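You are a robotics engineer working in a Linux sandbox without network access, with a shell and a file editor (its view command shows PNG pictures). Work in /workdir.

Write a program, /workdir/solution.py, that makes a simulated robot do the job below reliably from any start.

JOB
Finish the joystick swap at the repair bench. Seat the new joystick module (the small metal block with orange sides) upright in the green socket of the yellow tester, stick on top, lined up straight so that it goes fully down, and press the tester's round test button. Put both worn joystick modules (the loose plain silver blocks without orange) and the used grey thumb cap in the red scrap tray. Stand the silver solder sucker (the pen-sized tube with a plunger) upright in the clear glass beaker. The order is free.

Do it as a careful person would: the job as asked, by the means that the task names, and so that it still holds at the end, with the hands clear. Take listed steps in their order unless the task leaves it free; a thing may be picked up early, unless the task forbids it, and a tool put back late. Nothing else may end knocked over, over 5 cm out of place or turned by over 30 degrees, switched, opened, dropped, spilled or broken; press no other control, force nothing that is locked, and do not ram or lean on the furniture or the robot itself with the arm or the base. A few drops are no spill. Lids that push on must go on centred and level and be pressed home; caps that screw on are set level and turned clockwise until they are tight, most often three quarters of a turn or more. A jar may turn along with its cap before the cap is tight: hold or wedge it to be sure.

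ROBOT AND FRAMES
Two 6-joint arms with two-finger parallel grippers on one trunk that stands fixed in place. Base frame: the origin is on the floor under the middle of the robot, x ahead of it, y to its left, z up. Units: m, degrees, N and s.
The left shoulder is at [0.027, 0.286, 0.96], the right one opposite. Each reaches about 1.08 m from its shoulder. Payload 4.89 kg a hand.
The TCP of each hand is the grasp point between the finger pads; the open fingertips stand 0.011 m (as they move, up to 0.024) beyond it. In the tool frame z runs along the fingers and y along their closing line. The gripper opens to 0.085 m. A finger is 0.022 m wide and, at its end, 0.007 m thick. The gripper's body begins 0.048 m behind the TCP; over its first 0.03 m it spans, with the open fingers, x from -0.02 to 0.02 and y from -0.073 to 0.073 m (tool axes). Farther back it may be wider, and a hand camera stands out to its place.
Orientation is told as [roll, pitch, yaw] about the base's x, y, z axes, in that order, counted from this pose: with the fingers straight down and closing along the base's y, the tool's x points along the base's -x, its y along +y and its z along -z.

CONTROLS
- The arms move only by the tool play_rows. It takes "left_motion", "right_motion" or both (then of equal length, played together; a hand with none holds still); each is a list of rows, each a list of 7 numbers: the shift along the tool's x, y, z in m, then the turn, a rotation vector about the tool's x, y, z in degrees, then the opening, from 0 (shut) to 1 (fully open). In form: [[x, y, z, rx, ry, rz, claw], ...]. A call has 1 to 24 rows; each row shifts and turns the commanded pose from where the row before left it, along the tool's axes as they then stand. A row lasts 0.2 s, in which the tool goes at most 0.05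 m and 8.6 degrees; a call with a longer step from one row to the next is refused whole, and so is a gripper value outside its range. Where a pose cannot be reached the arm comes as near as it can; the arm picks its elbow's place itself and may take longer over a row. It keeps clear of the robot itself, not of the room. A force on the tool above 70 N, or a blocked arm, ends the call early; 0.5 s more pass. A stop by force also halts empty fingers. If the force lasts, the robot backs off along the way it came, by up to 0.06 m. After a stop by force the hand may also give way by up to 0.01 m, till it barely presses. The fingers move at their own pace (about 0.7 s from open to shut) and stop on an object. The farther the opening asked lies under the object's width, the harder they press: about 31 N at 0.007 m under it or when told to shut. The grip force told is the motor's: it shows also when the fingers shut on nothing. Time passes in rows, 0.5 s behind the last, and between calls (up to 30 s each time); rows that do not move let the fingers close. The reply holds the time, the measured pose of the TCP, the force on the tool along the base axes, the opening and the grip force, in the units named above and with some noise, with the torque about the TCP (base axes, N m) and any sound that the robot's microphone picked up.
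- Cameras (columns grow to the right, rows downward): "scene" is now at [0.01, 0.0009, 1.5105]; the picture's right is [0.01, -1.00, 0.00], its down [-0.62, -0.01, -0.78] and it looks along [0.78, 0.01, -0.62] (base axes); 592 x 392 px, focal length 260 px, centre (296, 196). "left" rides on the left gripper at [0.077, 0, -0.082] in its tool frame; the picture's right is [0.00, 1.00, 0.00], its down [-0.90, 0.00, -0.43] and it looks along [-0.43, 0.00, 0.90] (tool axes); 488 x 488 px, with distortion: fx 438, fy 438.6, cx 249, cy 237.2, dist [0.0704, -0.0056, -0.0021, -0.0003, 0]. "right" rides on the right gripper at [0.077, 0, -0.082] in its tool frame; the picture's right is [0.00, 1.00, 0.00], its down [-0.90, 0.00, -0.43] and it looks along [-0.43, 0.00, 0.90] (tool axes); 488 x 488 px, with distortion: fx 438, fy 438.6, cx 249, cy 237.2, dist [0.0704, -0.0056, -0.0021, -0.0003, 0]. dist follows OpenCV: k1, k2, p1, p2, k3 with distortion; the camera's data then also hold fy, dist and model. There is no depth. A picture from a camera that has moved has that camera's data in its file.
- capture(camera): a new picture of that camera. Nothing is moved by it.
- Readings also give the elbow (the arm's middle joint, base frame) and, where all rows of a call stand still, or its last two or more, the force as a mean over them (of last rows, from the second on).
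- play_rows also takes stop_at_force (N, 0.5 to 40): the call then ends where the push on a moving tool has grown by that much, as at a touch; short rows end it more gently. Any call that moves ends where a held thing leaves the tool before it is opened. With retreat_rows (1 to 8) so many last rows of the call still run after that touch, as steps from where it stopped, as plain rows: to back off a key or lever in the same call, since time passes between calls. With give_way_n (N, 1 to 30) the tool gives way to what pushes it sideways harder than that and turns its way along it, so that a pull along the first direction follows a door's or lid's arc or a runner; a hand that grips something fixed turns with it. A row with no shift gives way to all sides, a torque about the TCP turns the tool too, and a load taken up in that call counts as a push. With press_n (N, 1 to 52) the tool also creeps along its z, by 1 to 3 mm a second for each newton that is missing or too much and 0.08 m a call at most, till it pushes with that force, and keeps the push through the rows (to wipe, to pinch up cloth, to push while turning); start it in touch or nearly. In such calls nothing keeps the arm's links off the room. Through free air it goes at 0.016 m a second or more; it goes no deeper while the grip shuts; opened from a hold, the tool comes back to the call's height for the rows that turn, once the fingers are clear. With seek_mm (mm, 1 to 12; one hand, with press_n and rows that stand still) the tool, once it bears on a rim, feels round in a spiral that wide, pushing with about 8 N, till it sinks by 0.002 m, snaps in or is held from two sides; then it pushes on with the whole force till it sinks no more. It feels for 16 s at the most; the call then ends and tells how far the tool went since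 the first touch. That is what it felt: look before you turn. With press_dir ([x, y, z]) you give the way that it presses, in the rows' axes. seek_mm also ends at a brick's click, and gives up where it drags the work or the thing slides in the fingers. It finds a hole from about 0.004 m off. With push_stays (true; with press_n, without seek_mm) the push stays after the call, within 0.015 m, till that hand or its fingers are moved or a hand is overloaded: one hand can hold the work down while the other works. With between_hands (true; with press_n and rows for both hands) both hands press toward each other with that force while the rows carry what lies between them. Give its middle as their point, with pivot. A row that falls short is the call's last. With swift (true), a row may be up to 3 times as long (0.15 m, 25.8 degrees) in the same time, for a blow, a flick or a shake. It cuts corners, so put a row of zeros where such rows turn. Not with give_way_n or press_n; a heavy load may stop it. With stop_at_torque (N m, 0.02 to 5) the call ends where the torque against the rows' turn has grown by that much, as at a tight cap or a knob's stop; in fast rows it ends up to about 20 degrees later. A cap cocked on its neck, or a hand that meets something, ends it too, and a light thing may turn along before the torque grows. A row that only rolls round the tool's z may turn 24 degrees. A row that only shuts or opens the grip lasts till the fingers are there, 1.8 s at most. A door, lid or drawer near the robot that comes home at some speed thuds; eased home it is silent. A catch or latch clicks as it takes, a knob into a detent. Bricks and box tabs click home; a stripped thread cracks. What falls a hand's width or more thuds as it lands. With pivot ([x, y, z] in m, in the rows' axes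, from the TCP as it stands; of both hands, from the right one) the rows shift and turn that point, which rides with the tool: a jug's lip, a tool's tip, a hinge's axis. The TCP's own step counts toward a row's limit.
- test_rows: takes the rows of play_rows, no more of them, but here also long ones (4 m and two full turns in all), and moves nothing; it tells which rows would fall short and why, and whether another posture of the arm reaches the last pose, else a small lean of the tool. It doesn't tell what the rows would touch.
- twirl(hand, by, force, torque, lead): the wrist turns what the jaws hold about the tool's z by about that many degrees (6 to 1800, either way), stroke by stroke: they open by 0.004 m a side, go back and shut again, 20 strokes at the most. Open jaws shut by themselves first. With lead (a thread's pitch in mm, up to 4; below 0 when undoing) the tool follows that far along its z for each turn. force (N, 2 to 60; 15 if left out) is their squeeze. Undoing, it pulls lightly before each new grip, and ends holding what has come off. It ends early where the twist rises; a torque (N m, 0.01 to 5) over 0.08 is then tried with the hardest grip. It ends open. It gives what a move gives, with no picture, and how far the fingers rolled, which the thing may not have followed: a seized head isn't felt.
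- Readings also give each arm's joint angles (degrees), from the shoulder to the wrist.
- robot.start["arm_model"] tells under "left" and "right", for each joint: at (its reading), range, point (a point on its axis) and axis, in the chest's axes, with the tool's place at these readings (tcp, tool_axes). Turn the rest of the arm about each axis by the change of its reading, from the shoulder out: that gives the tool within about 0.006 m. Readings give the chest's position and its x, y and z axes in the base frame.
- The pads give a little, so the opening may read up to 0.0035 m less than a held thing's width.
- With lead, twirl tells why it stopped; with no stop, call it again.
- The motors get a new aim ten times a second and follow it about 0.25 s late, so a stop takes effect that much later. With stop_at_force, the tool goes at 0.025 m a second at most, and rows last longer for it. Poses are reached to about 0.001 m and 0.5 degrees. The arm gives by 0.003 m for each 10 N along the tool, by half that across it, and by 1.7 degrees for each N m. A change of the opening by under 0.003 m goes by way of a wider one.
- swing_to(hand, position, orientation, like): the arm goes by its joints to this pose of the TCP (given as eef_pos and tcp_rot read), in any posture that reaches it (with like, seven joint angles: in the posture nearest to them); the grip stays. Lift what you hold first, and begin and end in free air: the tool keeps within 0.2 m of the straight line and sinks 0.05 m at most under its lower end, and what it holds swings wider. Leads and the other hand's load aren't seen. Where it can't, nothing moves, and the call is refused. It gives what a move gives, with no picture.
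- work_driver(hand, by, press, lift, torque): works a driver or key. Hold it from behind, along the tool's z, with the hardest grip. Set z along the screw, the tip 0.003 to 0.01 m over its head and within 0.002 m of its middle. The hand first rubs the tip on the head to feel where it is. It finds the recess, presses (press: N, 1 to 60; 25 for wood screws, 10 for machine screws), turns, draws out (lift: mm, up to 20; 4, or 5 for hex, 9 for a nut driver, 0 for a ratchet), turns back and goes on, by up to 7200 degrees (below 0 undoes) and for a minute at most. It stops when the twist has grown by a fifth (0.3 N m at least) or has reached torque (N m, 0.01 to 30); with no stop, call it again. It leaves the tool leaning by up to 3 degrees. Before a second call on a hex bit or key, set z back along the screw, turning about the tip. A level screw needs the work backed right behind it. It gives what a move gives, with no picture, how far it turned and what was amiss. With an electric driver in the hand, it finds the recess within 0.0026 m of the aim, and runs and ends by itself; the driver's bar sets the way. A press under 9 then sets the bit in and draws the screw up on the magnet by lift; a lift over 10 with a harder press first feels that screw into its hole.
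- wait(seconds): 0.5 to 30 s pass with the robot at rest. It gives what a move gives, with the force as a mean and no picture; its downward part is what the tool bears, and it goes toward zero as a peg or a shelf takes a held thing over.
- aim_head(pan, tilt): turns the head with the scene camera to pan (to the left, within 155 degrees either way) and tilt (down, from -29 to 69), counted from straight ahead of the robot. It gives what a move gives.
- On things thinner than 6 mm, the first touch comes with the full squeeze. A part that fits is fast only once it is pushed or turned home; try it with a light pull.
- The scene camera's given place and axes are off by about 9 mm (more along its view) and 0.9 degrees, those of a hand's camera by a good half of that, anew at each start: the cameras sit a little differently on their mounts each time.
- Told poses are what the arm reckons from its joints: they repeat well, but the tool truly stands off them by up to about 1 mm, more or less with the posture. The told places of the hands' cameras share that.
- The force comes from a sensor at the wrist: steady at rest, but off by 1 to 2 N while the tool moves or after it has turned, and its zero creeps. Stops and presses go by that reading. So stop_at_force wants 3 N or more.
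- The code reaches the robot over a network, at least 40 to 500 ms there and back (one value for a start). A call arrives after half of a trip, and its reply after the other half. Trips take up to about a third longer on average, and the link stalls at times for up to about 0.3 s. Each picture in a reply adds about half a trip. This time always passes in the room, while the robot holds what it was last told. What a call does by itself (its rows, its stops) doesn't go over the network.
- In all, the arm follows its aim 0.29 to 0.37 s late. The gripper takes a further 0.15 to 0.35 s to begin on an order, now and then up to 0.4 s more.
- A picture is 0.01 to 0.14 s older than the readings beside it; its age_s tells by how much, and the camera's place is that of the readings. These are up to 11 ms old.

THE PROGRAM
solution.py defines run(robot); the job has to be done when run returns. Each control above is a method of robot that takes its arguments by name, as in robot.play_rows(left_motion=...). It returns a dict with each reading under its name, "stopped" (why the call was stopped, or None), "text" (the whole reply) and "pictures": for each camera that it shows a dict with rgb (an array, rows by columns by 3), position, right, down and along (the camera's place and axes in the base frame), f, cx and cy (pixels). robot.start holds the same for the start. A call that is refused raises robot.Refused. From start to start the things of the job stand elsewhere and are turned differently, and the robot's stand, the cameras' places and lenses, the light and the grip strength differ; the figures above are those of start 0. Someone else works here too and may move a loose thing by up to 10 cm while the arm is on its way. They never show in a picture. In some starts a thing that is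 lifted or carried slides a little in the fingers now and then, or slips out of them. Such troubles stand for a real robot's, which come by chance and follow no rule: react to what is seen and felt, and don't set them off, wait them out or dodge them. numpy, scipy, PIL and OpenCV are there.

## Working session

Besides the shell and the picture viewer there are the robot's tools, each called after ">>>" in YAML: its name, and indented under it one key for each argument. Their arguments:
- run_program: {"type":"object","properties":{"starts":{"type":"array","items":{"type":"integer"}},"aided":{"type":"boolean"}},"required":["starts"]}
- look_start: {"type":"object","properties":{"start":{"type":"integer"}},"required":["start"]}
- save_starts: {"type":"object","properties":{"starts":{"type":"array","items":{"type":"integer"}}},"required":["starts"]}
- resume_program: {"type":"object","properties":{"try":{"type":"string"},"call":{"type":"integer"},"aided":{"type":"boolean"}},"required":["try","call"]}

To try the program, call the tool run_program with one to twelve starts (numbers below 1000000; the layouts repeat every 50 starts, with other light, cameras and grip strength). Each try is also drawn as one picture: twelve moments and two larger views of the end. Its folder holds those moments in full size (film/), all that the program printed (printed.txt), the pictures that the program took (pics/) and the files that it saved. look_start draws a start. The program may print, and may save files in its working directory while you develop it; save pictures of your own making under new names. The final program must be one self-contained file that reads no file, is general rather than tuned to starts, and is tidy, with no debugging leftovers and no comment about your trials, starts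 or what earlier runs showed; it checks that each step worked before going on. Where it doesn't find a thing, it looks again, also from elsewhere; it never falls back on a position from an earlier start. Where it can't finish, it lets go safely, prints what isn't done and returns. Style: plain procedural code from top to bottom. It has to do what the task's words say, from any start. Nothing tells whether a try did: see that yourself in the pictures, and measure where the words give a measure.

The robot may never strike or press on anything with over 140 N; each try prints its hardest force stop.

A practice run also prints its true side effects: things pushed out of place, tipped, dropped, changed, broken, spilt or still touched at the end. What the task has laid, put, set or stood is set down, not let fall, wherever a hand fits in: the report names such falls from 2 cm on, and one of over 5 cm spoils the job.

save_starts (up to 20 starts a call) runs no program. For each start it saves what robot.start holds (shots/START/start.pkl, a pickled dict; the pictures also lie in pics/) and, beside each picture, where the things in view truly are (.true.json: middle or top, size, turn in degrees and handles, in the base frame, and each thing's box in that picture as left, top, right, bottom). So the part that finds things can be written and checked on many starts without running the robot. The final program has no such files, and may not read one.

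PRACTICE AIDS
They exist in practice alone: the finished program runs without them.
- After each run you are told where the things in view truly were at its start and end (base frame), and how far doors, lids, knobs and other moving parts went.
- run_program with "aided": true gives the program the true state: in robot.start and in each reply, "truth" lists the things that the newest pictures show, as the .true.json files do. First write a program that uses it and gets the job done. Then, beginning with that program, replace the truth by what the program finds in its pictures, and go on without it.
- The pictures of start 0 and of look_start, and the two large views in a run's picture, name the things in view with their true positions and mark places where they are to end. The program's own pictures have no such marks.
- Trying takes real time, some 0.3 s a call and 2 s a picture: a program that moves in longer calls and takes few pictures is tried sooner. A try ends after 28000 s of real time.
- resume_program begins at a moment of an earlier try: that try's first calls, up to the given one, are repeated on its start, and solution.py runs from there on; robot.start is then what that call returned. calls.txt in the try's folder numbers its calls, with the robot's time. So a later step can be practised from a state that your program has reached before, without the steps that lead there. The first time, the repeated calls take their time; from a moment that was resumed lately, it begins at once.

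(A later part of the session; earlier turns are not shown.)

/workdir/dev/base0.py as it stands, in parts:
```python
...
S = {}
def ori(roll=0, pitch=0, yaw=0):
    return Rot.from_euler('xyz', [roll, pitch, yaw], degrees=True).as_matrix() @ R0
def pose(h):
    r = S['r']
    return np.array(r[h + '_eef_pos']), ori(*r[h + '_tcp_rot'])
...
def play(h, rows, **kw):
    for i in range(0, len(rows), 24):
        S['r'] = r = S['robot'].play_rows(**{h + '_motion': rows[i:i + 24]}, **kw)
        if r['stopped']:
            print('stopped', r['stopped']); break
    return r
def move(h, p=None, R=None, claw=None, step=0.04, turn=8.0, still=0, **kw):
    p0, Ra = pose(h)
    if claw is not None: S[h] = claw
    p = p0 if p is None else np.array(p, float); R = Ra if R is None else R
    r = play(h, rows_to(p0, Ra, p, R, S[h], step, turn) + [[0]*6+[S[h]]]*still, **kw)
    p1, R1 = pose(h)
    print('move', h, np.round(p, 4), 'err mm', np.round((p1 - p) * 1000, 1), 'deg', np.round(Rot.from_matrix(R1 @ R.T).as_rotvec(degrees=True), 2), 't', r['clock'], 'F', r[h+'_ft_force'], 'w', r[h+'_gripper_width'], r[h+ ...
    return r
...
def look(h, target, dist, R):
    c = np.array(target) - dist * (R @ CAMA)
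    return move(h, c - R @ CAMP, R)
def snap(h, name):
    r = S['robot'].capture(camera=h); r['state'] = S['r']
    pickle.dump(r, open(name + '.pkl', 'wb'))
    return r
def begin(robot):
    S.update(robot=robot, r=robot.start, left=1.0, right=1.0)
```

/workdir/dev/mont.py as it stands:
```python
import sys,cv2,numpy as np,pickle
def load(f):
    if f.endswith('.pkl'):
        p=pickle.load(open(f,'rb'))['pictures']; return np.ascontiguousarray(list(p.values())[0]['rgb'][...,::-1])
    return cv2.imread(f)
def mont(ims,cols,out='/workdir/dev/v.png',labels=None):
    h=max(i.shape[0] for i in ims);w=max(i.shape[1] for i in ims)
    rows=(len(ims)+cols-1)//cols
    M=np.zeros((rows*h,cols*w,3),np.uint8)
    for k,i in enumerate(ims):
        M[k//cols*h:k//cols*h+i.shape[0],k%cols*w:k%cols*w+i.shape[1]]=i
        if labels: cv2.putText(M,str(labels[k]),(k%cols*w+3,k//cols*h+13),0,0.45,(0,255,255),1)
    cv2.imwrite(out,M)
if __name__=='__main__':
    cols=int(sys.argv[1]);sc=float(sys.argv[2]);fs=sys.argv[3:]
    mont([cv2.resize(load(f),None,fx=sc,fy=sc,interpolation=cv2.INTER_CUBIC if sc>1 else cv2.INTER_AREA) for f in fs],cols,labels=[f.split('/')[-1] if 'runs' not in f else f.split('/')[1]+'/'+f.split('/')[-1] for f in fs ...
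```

View /workdir/dev/v1.png

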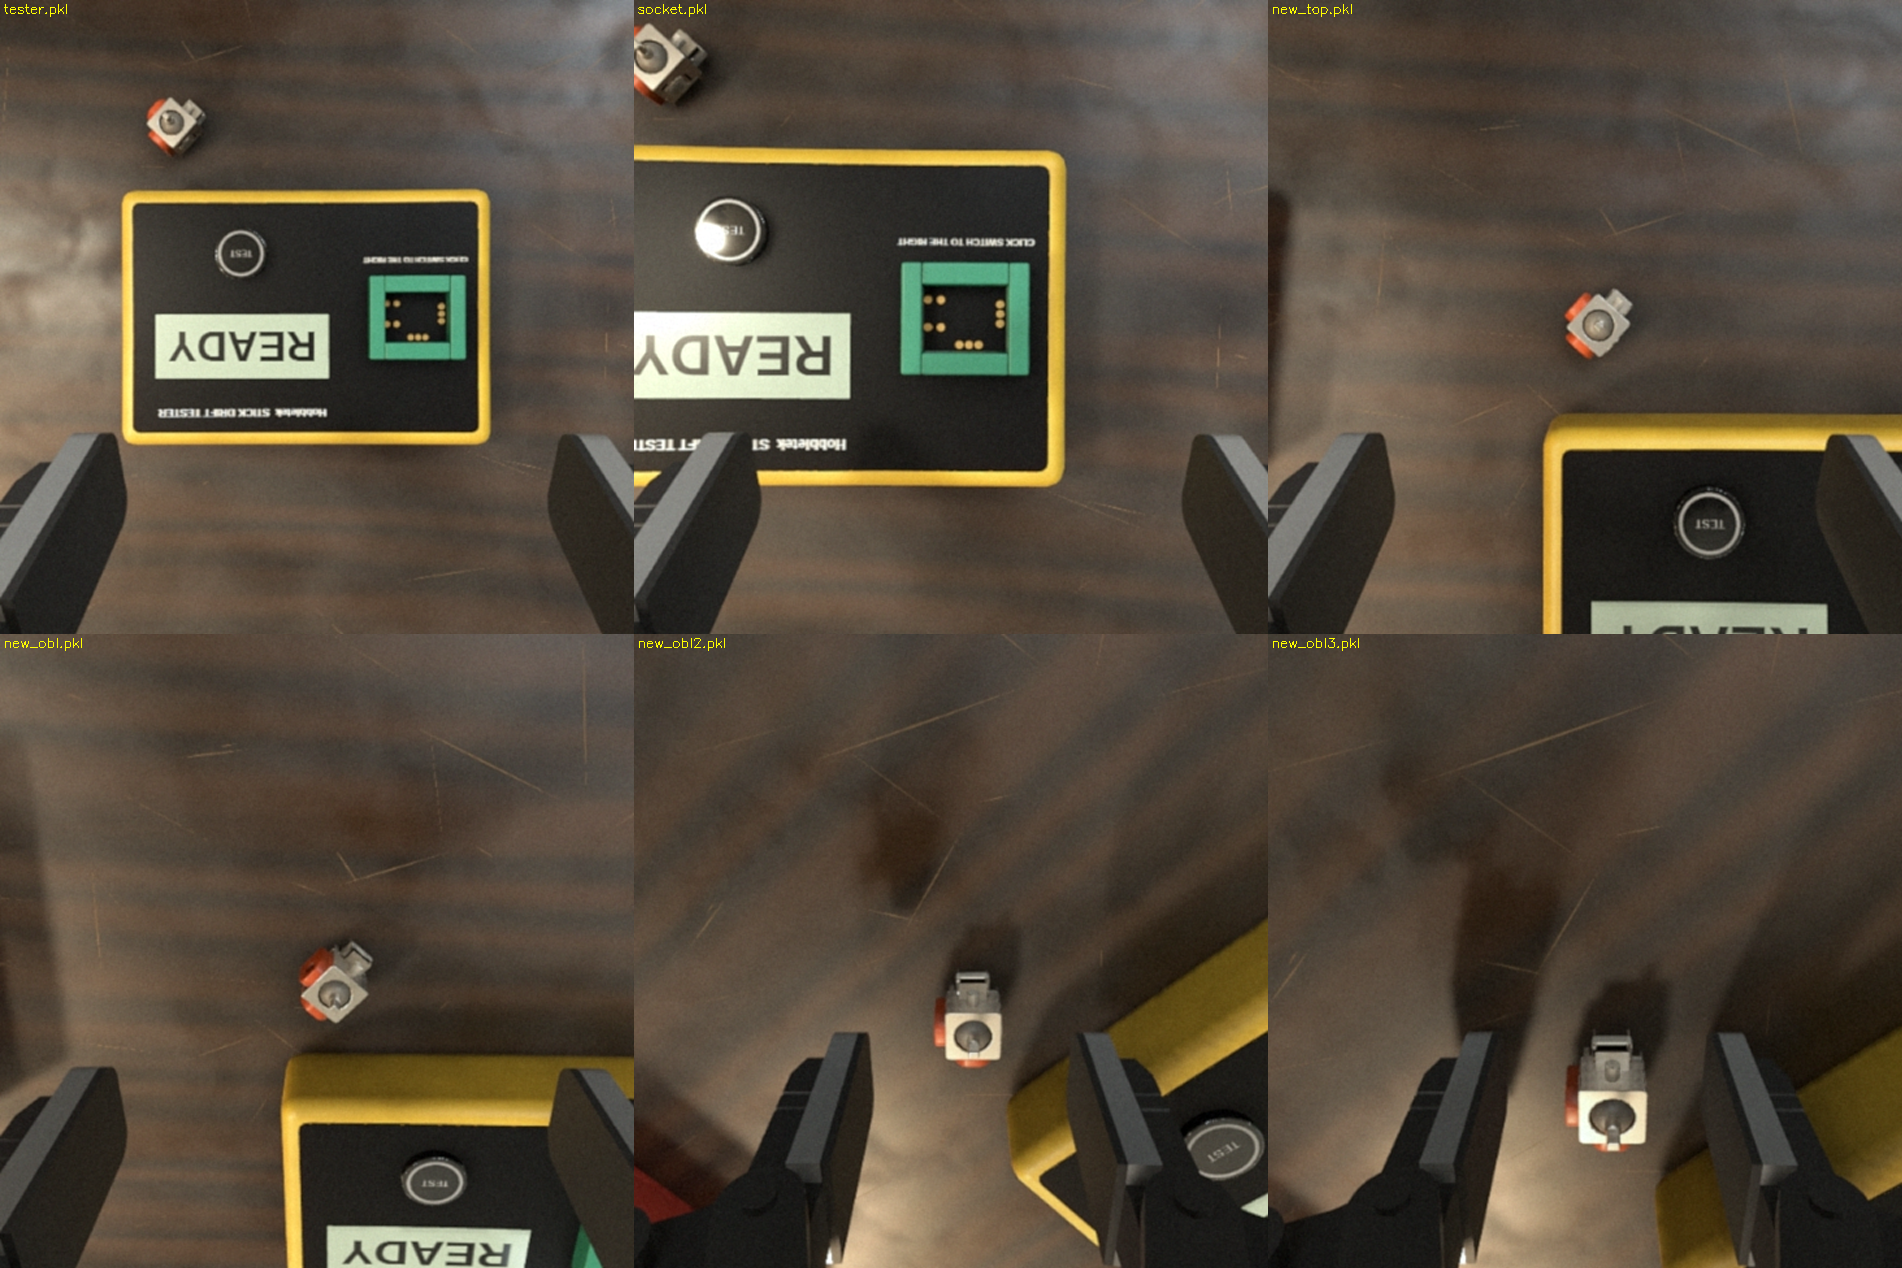

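View /workdir/dev/v.png

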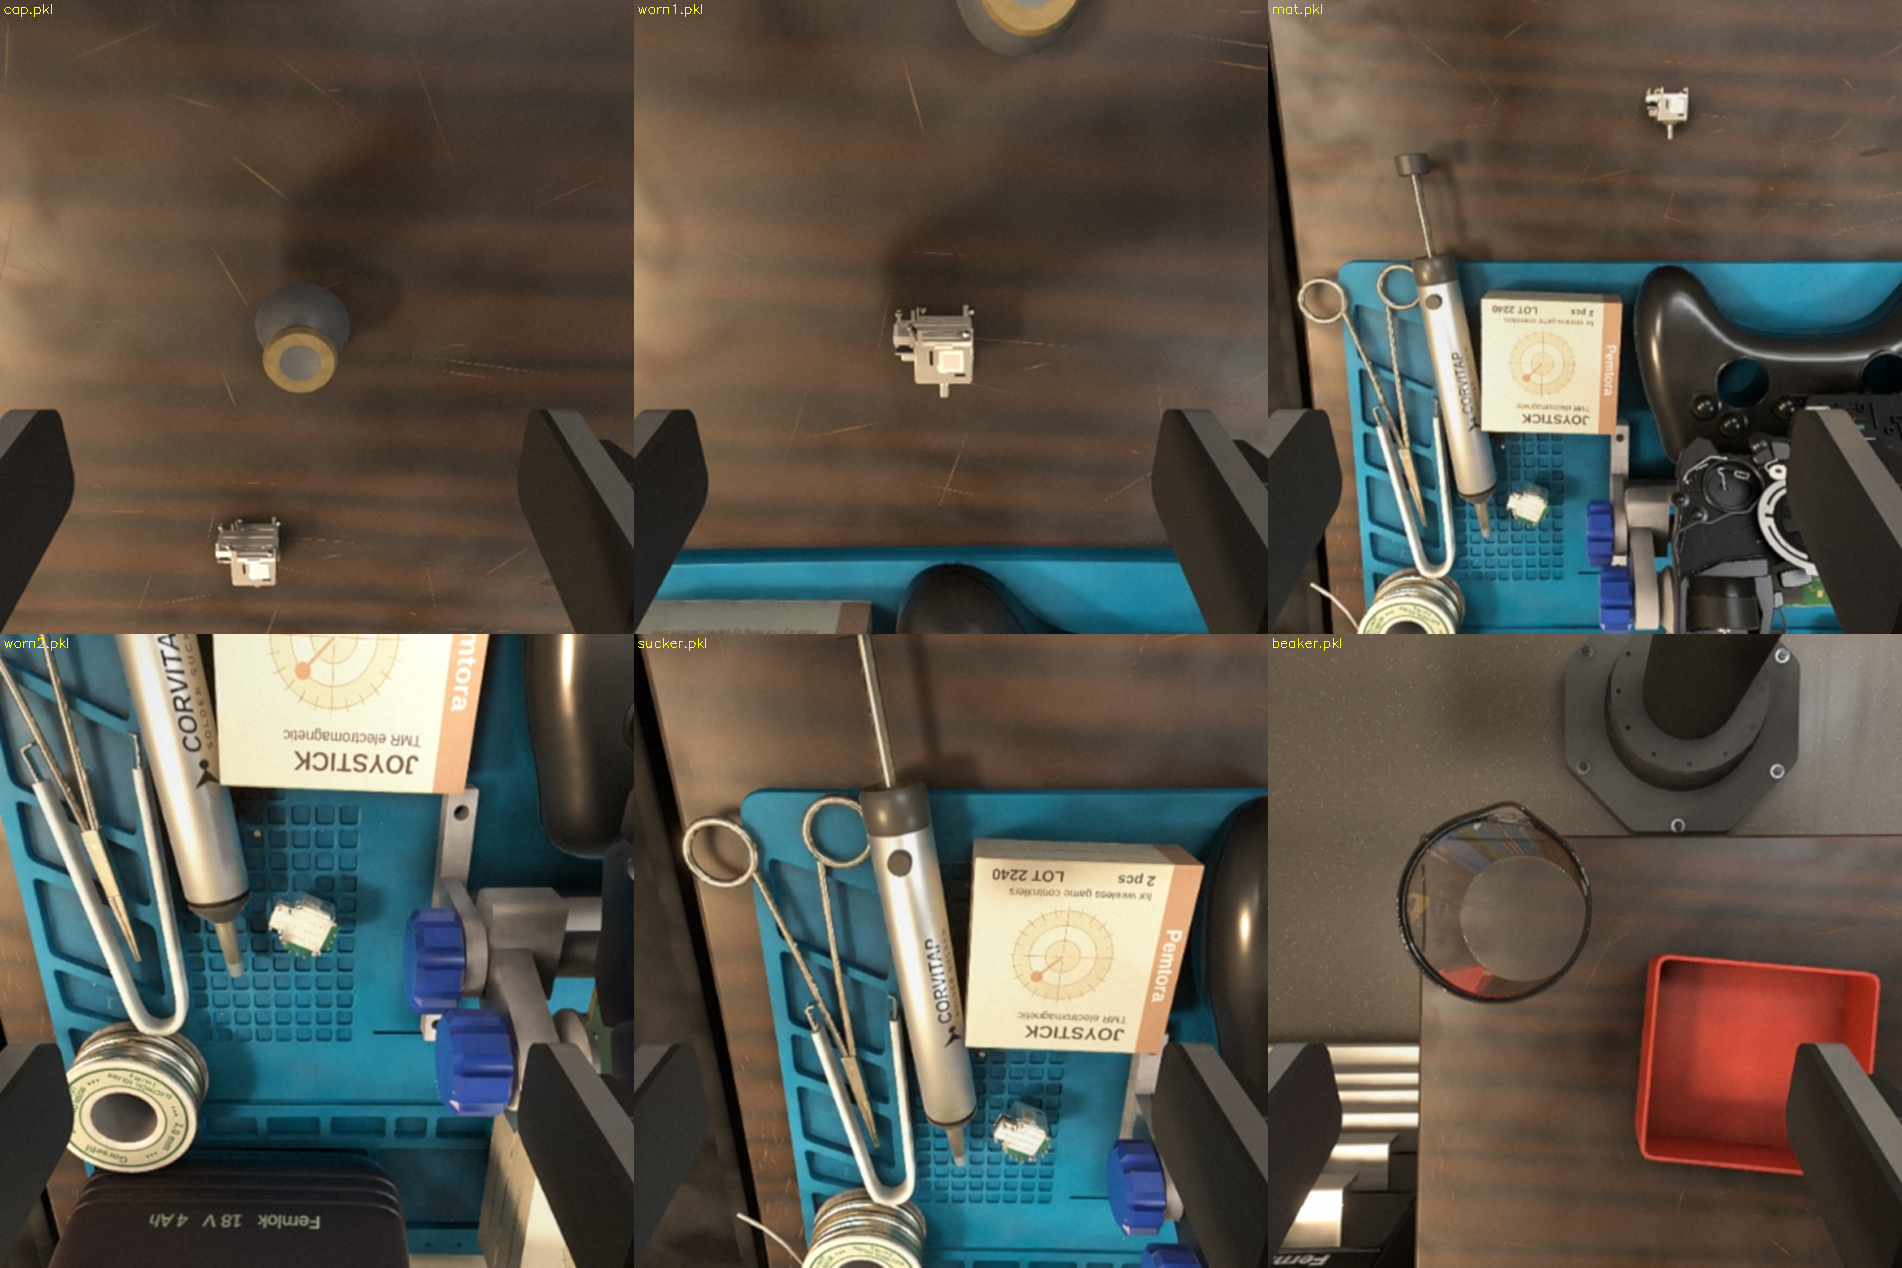

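View /workdir/runs/005_start0/film.png

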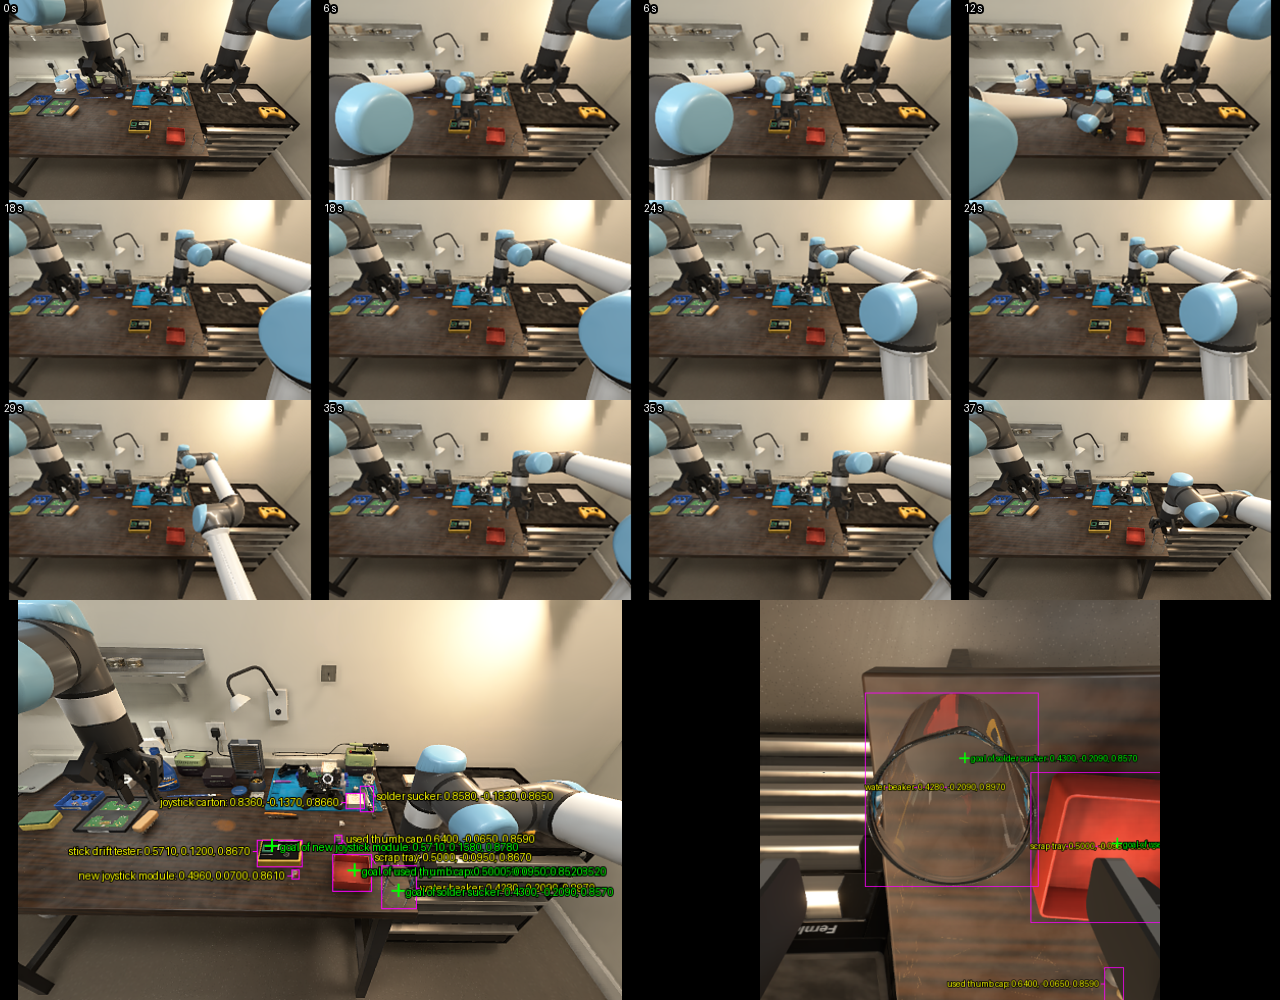

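```bash
cd /workdir/runs/005_start0; python3 ../../dev/mont.py 2 1 film/03_12s.png film/08_29s.png film/11_37s.png film/09_35s.png; python3 -c "
import pickle
for n in ['mat','worn2','sucker','beaker']:
    r=pickle.load(open(n+'.pkl','rb'))
    print(n, {k:v for k,v in r['pictures']['right'].items() if k!='rgb'})
seen=set()
for n in ['mat','mat2','worn2','sucker','beaker']:
    r=pickle.load(open(n+'.pkl','rb'))
    for t in r['truth']:
        k=(t['name'],str(t.get('size')))
        if k not in seen: seen.add(k); print(t)
"
```

```text
mat {'position': array([ 0.7428, -0.1248,  1.1479]), 'right': array([0.001 , 1.    , 0.0075]), 'down': array([ 0.9763, -0.0026,  0.2162]), 'along': array([ 0.2162,  0.0071, -0.9763]), 'f': 438.0, 'cx': 249.0, 'cy': 237.2, 'fy': 438.6, 'dist': array([ 0.0704, -0.0056, -0.0021, -0.0003,  0.    ]), 'model': 'radial', 'age_s': 0.047}
worn2 {'position': array([ 0.8324, -0.1492,  1.0413]), 'right': array([0.0012, 1.    , 0.0032]), 'down': array([ 0.9003, -0.0024,  0.4353]), 'along': array([ 0.4353,  0.0023, -0.9003]), 'f': 438.0, 'cx': 249.0, 'cy': 237.2, 'fy': 438.6, 'dist': array([ 0.0704, -0.0056, -0.0021, -0.0003,  0.    ]), 'model': 'radial', 'age_s': 0.046}
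sucker {'position': array([ 0.7456, -0.1782,  1.0433]), 'right': array([ 0.0011,  1.    , -0.0068]), 'down': array([0.9022, 0.0019, 0.4312]), 'along': array([ 0.4312, -0.0066, -0.9022]), 'f': 438.0, 'cx': 249.0, 'cy': 237.2, 'fy': 438.6, 'dist': array([ 0.0704, -0.0056, -0.0021, -0.0003,  0.    ]), 'model': 'radial', 'age_s': 0.027}
beaker {'position': array([ 0.44  , -0.1786,  1.1609]), 'right': array([ 6.0e-04,  1.0e+00, -1.6e-03]), 'down': array([ 1.0e+00, -6.0e-04, -4.1e-03]), 'along': array([-0.0041, -0.0016, -1.    ]), 'f': 438.0, 'cx': 249.0, 'cy': 237.2, 'fy': 438.6, 'dist': array([ 0.0704, -0.0056, -0.0021, -0.0003,  0.    ]), 'model': 'radial', 'age_s': 0.043}
{'name': 'new joystick module', 'centre': [0.496, 0.07, 0.861], 'size': [0.021, 0.016, 0.022], 'yaw': 137.0, 'tilt': 0, 'foot_top_z': [0.85, 0.872]}
{'name': 'tester socket', 'top': [0.571, 0.158, 0.878], 'size': [0.022, 0.017], 'yaw': -90.0}
{'name': 'worn joystick module', 'centre': [0.912, -0.149, 0.866], 'size': [0.021, 0.014, 0.022], 'yaw': -114.0, 'tilt': 180, 'foot_top_z': [0.855, 0.877]}
{'name': 'scrap tray', 'top': [0.5, -0.095, 0.852], 'size': [0.098, 0.09], 'yaw': 85.0}
{'name': 'worn joystick module', 'centre': [0.718, -0.082, 0.857], 'size': [0.019, 0.014, 0.022], 'yaw': -90.0, 'tilt': 90, 'foot_top_z': [0.85, 0.864]}
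{'name': 'used thumb cap', 'centre': [0.64, -0.065, 0.859], 'size': [0.025, 0.024, 0.019], 'yaw': 18.0, 'tilt': 0, 'foot_top_z': [0.85, 0.869]}
{'name': 'solder sucker', 'centre': [0.858, -0.183, 0.865], 'size': [0.02, 0.151, 0.02], 'yaw': -82.0, 'tilt': 0, 'foot_top_z': [0.855, 0.875]}
{'name': 'water beaker', 'centre': [0.428, -0.209, 0.897], 'size': [0.075, 0.071, 0.095], 'yaw': -10.0, 'tilt': 0, 'foot_top_z': [0.85, 0.945]}
{'name': 'short jaw clamp screw', 'centre': [0.927, -0.107, 0.92], 'handles': [[0.927, -0.107, 0.92]], 'moves': 'turns', 'axis': [0.0, -1.0, 0.0], 'pivot': [0.927, -0.107, 0.92], 'now': 1.5, 'shut_open': [0.0, 63.0]}
{'name': 'solder sucker release button', 'centre': [0.803, -0.191, 0.876], 'handles': [[0.803, -0.191, 0.879]], 'moves': 'slides', 'axis': [0.0, 0.0, -1.0], 'now': -0.0, 'shut_open': [0.0, 0.002]}
{'name': 'short holder jaw', 'centre': [0.927, -0.084, 0.92], 'moves': 'slides', 'axis': [0.0, -1.0, 0.0], 'now': 0.0, 'shut_open': [0.0, 0.001]}
{'name': 'joystick carton', 'centre': [0.836, -0.137, 0.866], 'size': [0.066, 0.067, 0.021], 'yaw': -92.0, 'tilt': 0, 'foot_top_z': [0.855, 0.876]}
{'name': 'controller chassis', 'centre': [0.883, 0.0, 0.928], 'size': [0.171, 0.104, 0.03], 'yaw': -90.0, 'tilt': 37, 'foot_top_z': [0.885, 0.972]}
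{'name': 'tilt lock knob', 'centre': [0.913, -0.113, 0.893], 'handles': [[0.913, -0.113, 0.893]], 'moves': 'turns', 'axis': [0.0, -1.0, 0.0], 'pivot': [0.913, -0.112, 0.893], 'now': 0.0, 'shut_open': [0.0, 180.0]}
{'name': 'solder sucker plunger', 'centre': [0.748, -0.199, 0.865], 'handles': [[0.737, -0.201, 0.865]], 'moves': 'slides', 'axis': [0.99, 0.14, 0.0], 'now': -0.0, 'shut_open': [0.0, 0.036]}
{'name': 'controller main board', 'centre': [0.928, -0.015, 0.924], 'size': [0.133, 0.059, 0.014], 'yaw': -90.0, 'tilt': 0, 'foot_top_z': [0.917, 0.932]}
{'name': 'chip puller', 'centre': [0.909, -0.201, 0.86], 'size': [0.018, 0.102, 0.009], 'yaw': -90.0, 'tilt': 3, 'foot_top_z': [0.855, 0.864]}
{'name': 'chip puller arm', 'centre': [0.912, -0.218, 0.86], 'moves': 'turns', 'axis': [0.0, -0.05, -1.0], 'pivot': [0.956, -0.208, 0.86], 'now': -0.0, 'shut_open': [0.0, 15.0]}
{'name': 'solder spool', 'centre': [0.976, -0.228, 0.867], 'size': [0.083, 0.05, 0.024], 'yaw': -117.0, 'tilt': 0, 'foot_top_z': [0.855, 0.879]}
{'name': 'ring forceps', 'centre': [0.861, -0.212, 0.857], 'size': [0.025, 0.143, 0.004], 'yaw': -90.0, 'tilt': 0, 'foot_top_z': [0.855, 0.859]}
{'name': 'forceps arm', 'centre': [0.849, -0.231, 0.857], 'moves': 'turns', 'axis': [0.0, 0.0, 1.0], 'pivot': [0.891, -0.215, 0.857], 'now': 0.0, 'shut_open': [0.0, 32.0]}
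{'name': 'scrap tray', 'centre': [0.5, -0.095, 0.867], 'size': [0.104, 0.096, 0.034], 'yaw': 85.0, 'tilt': 0, 'foot_top_z': [0.85, 0.884]}
{'name': 'stick drift tester', 'centre': [0.571, 0.12, 0.867], 'size': [0.13, 0.09, 0.035], 'yaw': -90.0, 'tilt': 0, 'foot_top_z': [0.85, 0.885]}
{'name': 'controller front shell', 'centre': [0.839, -0.012, 0.871], 'size': [0.166, 0.1, 0.032], 'yaw': -90.0, 'tilt': 0, 'foot_top_z': [0.855, 0.887]}
```

View /workdir/dev/v.png

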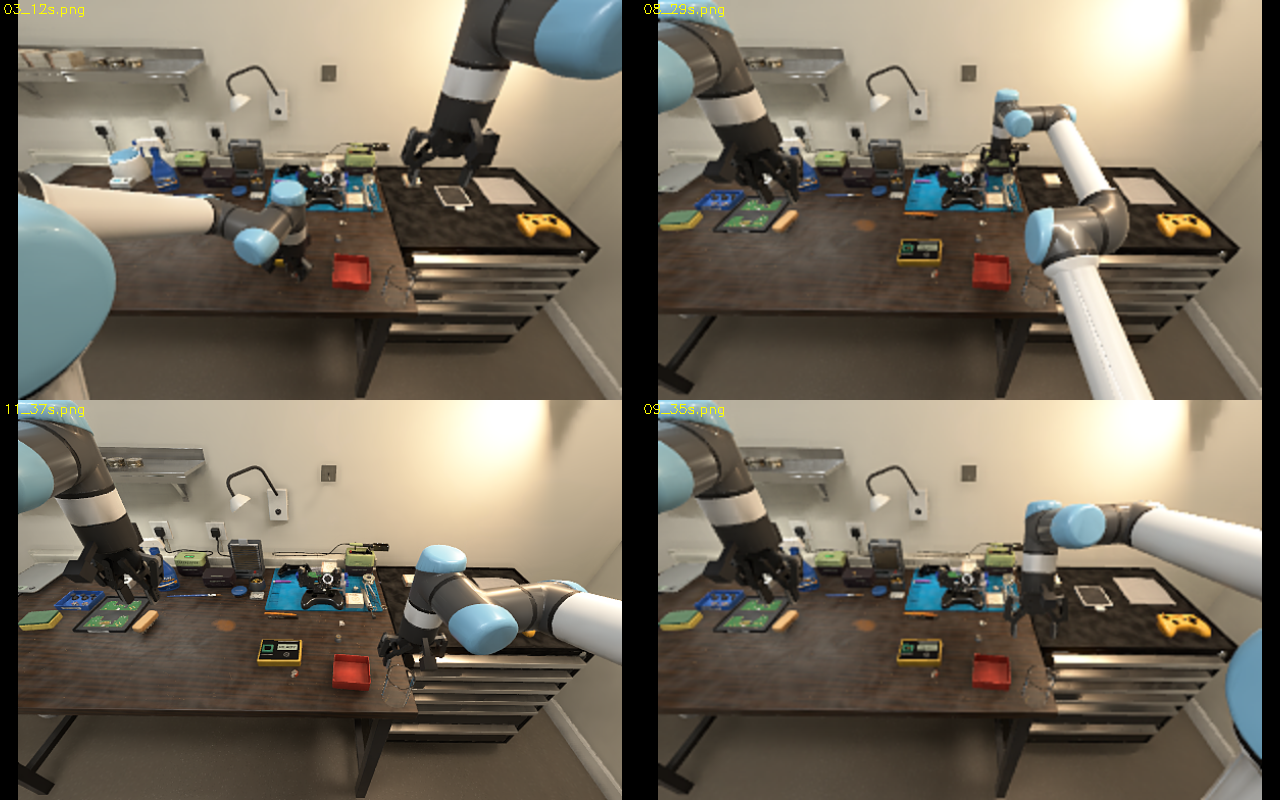

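```bash
cd /workdir; cat dev/base0.py > solution.py; cat >> solution.py <<'E'
def run(robot):
    begin(robot)
    move('right', [0.35, -0.5, 1.2], ori())
    k = 0
    for yaw, pitch, d in [(0, 25, .25), (0, 0, .2), (60, 0, .22), (120, 0, .2), (120, 25, .2), (0, -15, .2), (-60, 0, .22), (-120, 0, .2), (-150, 20, .3)]:
        move('left', pose('left')[0] * [1, 1, 0] + [0, 0, 1.0])
        look('left', [0.57, 0.13, 0.88], d, ori(0, pitch, yaw)); snap('left', f'cal{k}'); k += 1
    k = 0
    for yaw, pitch, d in [(-133, 0, .18), (-133, 25, .15), (-43, 25, .15), (-43, -20, .18), (47, -20, .18), (47, 0, .18), (137, 0, .18)]:
        move('left', pose('left')[0] * [1, 1, 0] + [0, 0, 1.0])
        move('left', None, ori(0, pitch, yaw))
        look('left', [0.496, 0.07, 0.861], d, ori(0, pitch, yaw)); snap('left', f'mod{k}'); k += 1
    move('left', [0.5, 0.2, 1.0], ori())
    move('left', [0.5, 0.3, 0.885], ori())
    for i in range(3):
        move('left', [0.5, 0.3, 0.885], ori())
    for i in range(3):
        play('left', [[0] * 6 + [1.0]]); print(S['r']['left_eef_pos'], S['r']['left_tcp_rot'])
    for i in range(8):
        play('left', [[0.0002 * (1 if i < 4 else -1)] + [0] * 5 + [1.0]]); print(S['r']['left_eef_pos'], S['r']['left_tcp_rot'])
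    for c in [1.0, 0.6, 0.45, 0.3, 0.18, 0.0]:
        move('left', [0.5, 0.3, 0.885], ori(), claw=c, still=5)
        r = move('left', [0.5, 0.3, 0.855], ori(), step=0.002, stop_at_force=4)
        print(r['text'][:300])
        S['r'] = r = robot.wait(seconds=0.5); print('touch', c, r['left_eef_pos'], r['left_ft_force'], r['left_gripper_width'])
        move('left', [0.5, 0.3, 0.885], ori())
    # the other hand looks at this one from the side
    move('left', [0.6, 0.1, 1.1], ori(0, 0, 90), claw=0.35)
    look('right', [0.6, 0.1, 1.13], 0.30, ori(0, -50, 90)); snap('right', 'hand0')
    move('left', [0.6, 0.1, 1.1], ori(0, 0, 90), claw=0.0, still=4); snap('right', 'hand1')
    move('left', [0.6, 0.1, 1.1], ori(0, 0, 0), claw=0.35); snap('right', 'hand2')
    print(robot.test_rows(right_motion=[[0, 0, 0.9, 0, 0, 0, 1]]))
    print(robot.test_rows(right_motion=[[0, 0, -0.05, 0, 0, 0, 1]]))
E
```

```text
(no output)
```

>>> run_program:
  starts: [0]
  aided: true

```text
start 0: the program ran to its end; ended at 149 s after 105 calls; force stops 0; side effects: none; picture: runs/006_start0/film.png
truly, at the start (base frame, m): new joystick module middle [0.496, 0.07, 0.861], turned 137.0 degrees; tester socket top [0.57, 0.158, 0.878], turned -90.0 degrees; drift tester test button middle [0.548, 0.098, 0.88], slid to -0.0 (shut 0.0, open 0.002); worn joystick module middle [0.912, -0.149, 0.866], turned -114.0 degrees; scrap tray top [0.5, -0.095, 0.852], turned 85.0 degrees; worn joystick module middle [0.718, -0.082, 0.857], turned -90.0 degrees; used thumb cap middle [0.64, -0.065, 0.859], turned 18.0 degrees; solder sucker middle [0.858, -0.183, 0.865], turned -82.0 degrees; water beaker middle [0.428, -0.209, 0.897], turned -10.0 degrees; scrap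 tray middle [0.5, -0.095, 0.867], turned 85.0 degrees; stick drift tester middle [0.57, 0.12, 0.867], turned -90.0 degrees
truly, at the end (base frame, m): new joystick module middle [0.496, 0.07, 0.861], turned 137.0 degrees; tester socket top [0.57, 0.158, 0.878], turned -90.0 degrees; drift tester test button middle [0.548, 0.098, 0.88], slid to -0.0 (shut 0.0, open 0.002); scrap tray top [0.5, -0.095, 0.852], turned 85.0 degrees; used thumb cap middle [0.64, -0.065, 0.859], turned 18.0 degrees; solder sucker middle [0.858, -0.183, 0.865], turned -82.0 degrees; water beaker middle [0.428, -0.209, 0.897], turned -10.0 degrees; stick drift tester middle [0.57, 0.12, 0.867], turned -90.0 degrees; tweezers middle [0.741, 0.132, 0.853], turned -90.0 degrees; tweezers leg middle [0.746, 0.13, 0.853], turned to -0.0 degrees (shut 0.0, open 4.0); pry tool middle [0.766, 0.145, 0.852], turned -94.0 degrees; scrap tray middle [0.5, -0.095, 0.867], turned 85.0 degrees; controller chassis middle [0.883, 0.0, 0.928], turned -90.0 degrees; controller front shell middle [0.839, -0.012, 0.871], turned -90.0 degrees; controller main board middle [0.928, -0.015, 0.924], turned -90.0 degrees; case screw middle [0.866, 0.247, 0.853], turned -148.0 degrees
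truly, parts that move: drift tester test button slides from 0 (shut) to 2 (open) mm: -0 at the start, -0 to -0 on the way, -0 at the end; tweezers leg turns from 0 (shut) to 4 (open) degrees: -0 at the start, -0 to -0 on the way, -0 at the end; solder sucker plunger slides from 0 (shut) to 36 (open) mm: -0 at the start, -0 to -0 on the way, -0 at the end
[0.004, 0.004, 0.01], 'yaw': -148.0, 'tilt': 97, 'foot_top_z': [0.85, 0.857]}], 'pictures': {}}
{'stopped': None, 'text': 'every row is in reach', 'every row is in reach': '', 'truth': [{'name': 'new joystick module', 'centre': [0.496, 0.07, 0.861], 'size': [0.021, 0.016, 0.022], 'yaw': 137.0, 'tilt': 0, 'foot_top_z': [0.85, 0.872]}, {'name': 'tester socket', 'top': [0.57, 0.158, 0.878], 'size': [0.022, 0.017], 'yaw': -90.0}, {'name': 'drift tester test button', 'centre': [0.548, 0.098, 0.88], 'handles': [[0.548, 0.098, 0.881]], 'moves': 'slides', 'axis': [0.0, 0.0, -1.0], 'now': -0.0, 'shut_open': [0.0, 0.002]}, {'name': 'scrap tray', 'top': [0.5, -0.095, 0.852], 'size': [0.098, 0.09], 'yaw': 85.0}, {'name': 'used thumb cap', 'centre': [0.64, -0.065, 0.859], 'size': [0.025, 0.024, 0.019], 'yaw': 18.0, 'tilt': 0, 'foot_top_z': [0.85, 0.869]}, {'name': 'solder sucker', 'centre': [0.858, -0.183, 0.865], 'size': [0.02, 0.151, 0.02], 'yaw': -82.0, 'tilt': 0, 'foot_top_z': [0.855, 0.875]}, {'name': 'water beaker', 'centre': [0.428, -0.209, 0.897], 'size': [0.075, 0.071, 0.095], 'yaw': -10.0, 'tilt': 0, 'foot_top_z': [0.85, 0.945]}, {'name': 'stick drift tester', 'centre': [0.57, 0.12, 0.867], 'size': [0.13, 0.09, 0.035], 'yaw': -90.0, 'tilt': 0, 'foot_top_z': [0.85, 0.885]}, {'name': 'tweezers', 'centre': [0.741, 0.132, 0.853], 'size': [0.112, 0.006, 0.007], 'yaw': -90.0, 'tilt': 0, 'foot_top_z': [0.85, 0.857]}, {'name': 'tweezers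 leg', 'centre': [0.746, 0.13, 0.853], 'moves': 'turns', 'axis': [0.0, 0.0, -1.0], 'pivot': [0.743, 0.186, 0.853], 'now': -0.0, 'shut_open': [0.0, 4.0]}, {'name': 'pry tool', 'centre': [0.766, 0.145, 0.852], 'size': [0.12, 0.009, 0.004], 'yaw': -94.0, 'tilt': 0, 'foot_top_z': [0.85, 0.854]}, {'name': 'scrap tray', 'centre': [0.5, -0.095, 0.867], 'size': [0.104, 0.096, 0.034], 'yaw': 85.0, 'tilt': 0, 'foot_top_z': [0.85, 0.884]}, {'name': 'controller chassis', 'centre': [0.883, 0.0, 0.928], 'size': [0.171, 0.104, 0.03], 'yaw': -90.0, 'tilt': 37, 'foot_top_z': [0.885, 0.972]}, {'name': 'controller front shell', 'centre': [0.839, -0.012, 0.871], 'size': [0.166, 0.1, 0.032], 'yaw': -90.0, 'tilt': 0, 'foot_top_z': [0.855, 0.887]}, {'name': 'controller main board', 'centre': [0.928, -0.015, 0.924], 'size': [0.133, 0.059, 0.014], 'yaw': -90.0, 'tilt': 0, 'foot_top_z': [0.917, 0.932]}, {'name': 'case screw', 'centre': [0.866, 0.247, 0.853], 'size': [0.004, 0.004, 0.01], 'yaw': -148.0, 'tilt': 97, 'foot_top_z': [0.85, 0.857]}], 'pictures': {}}
```

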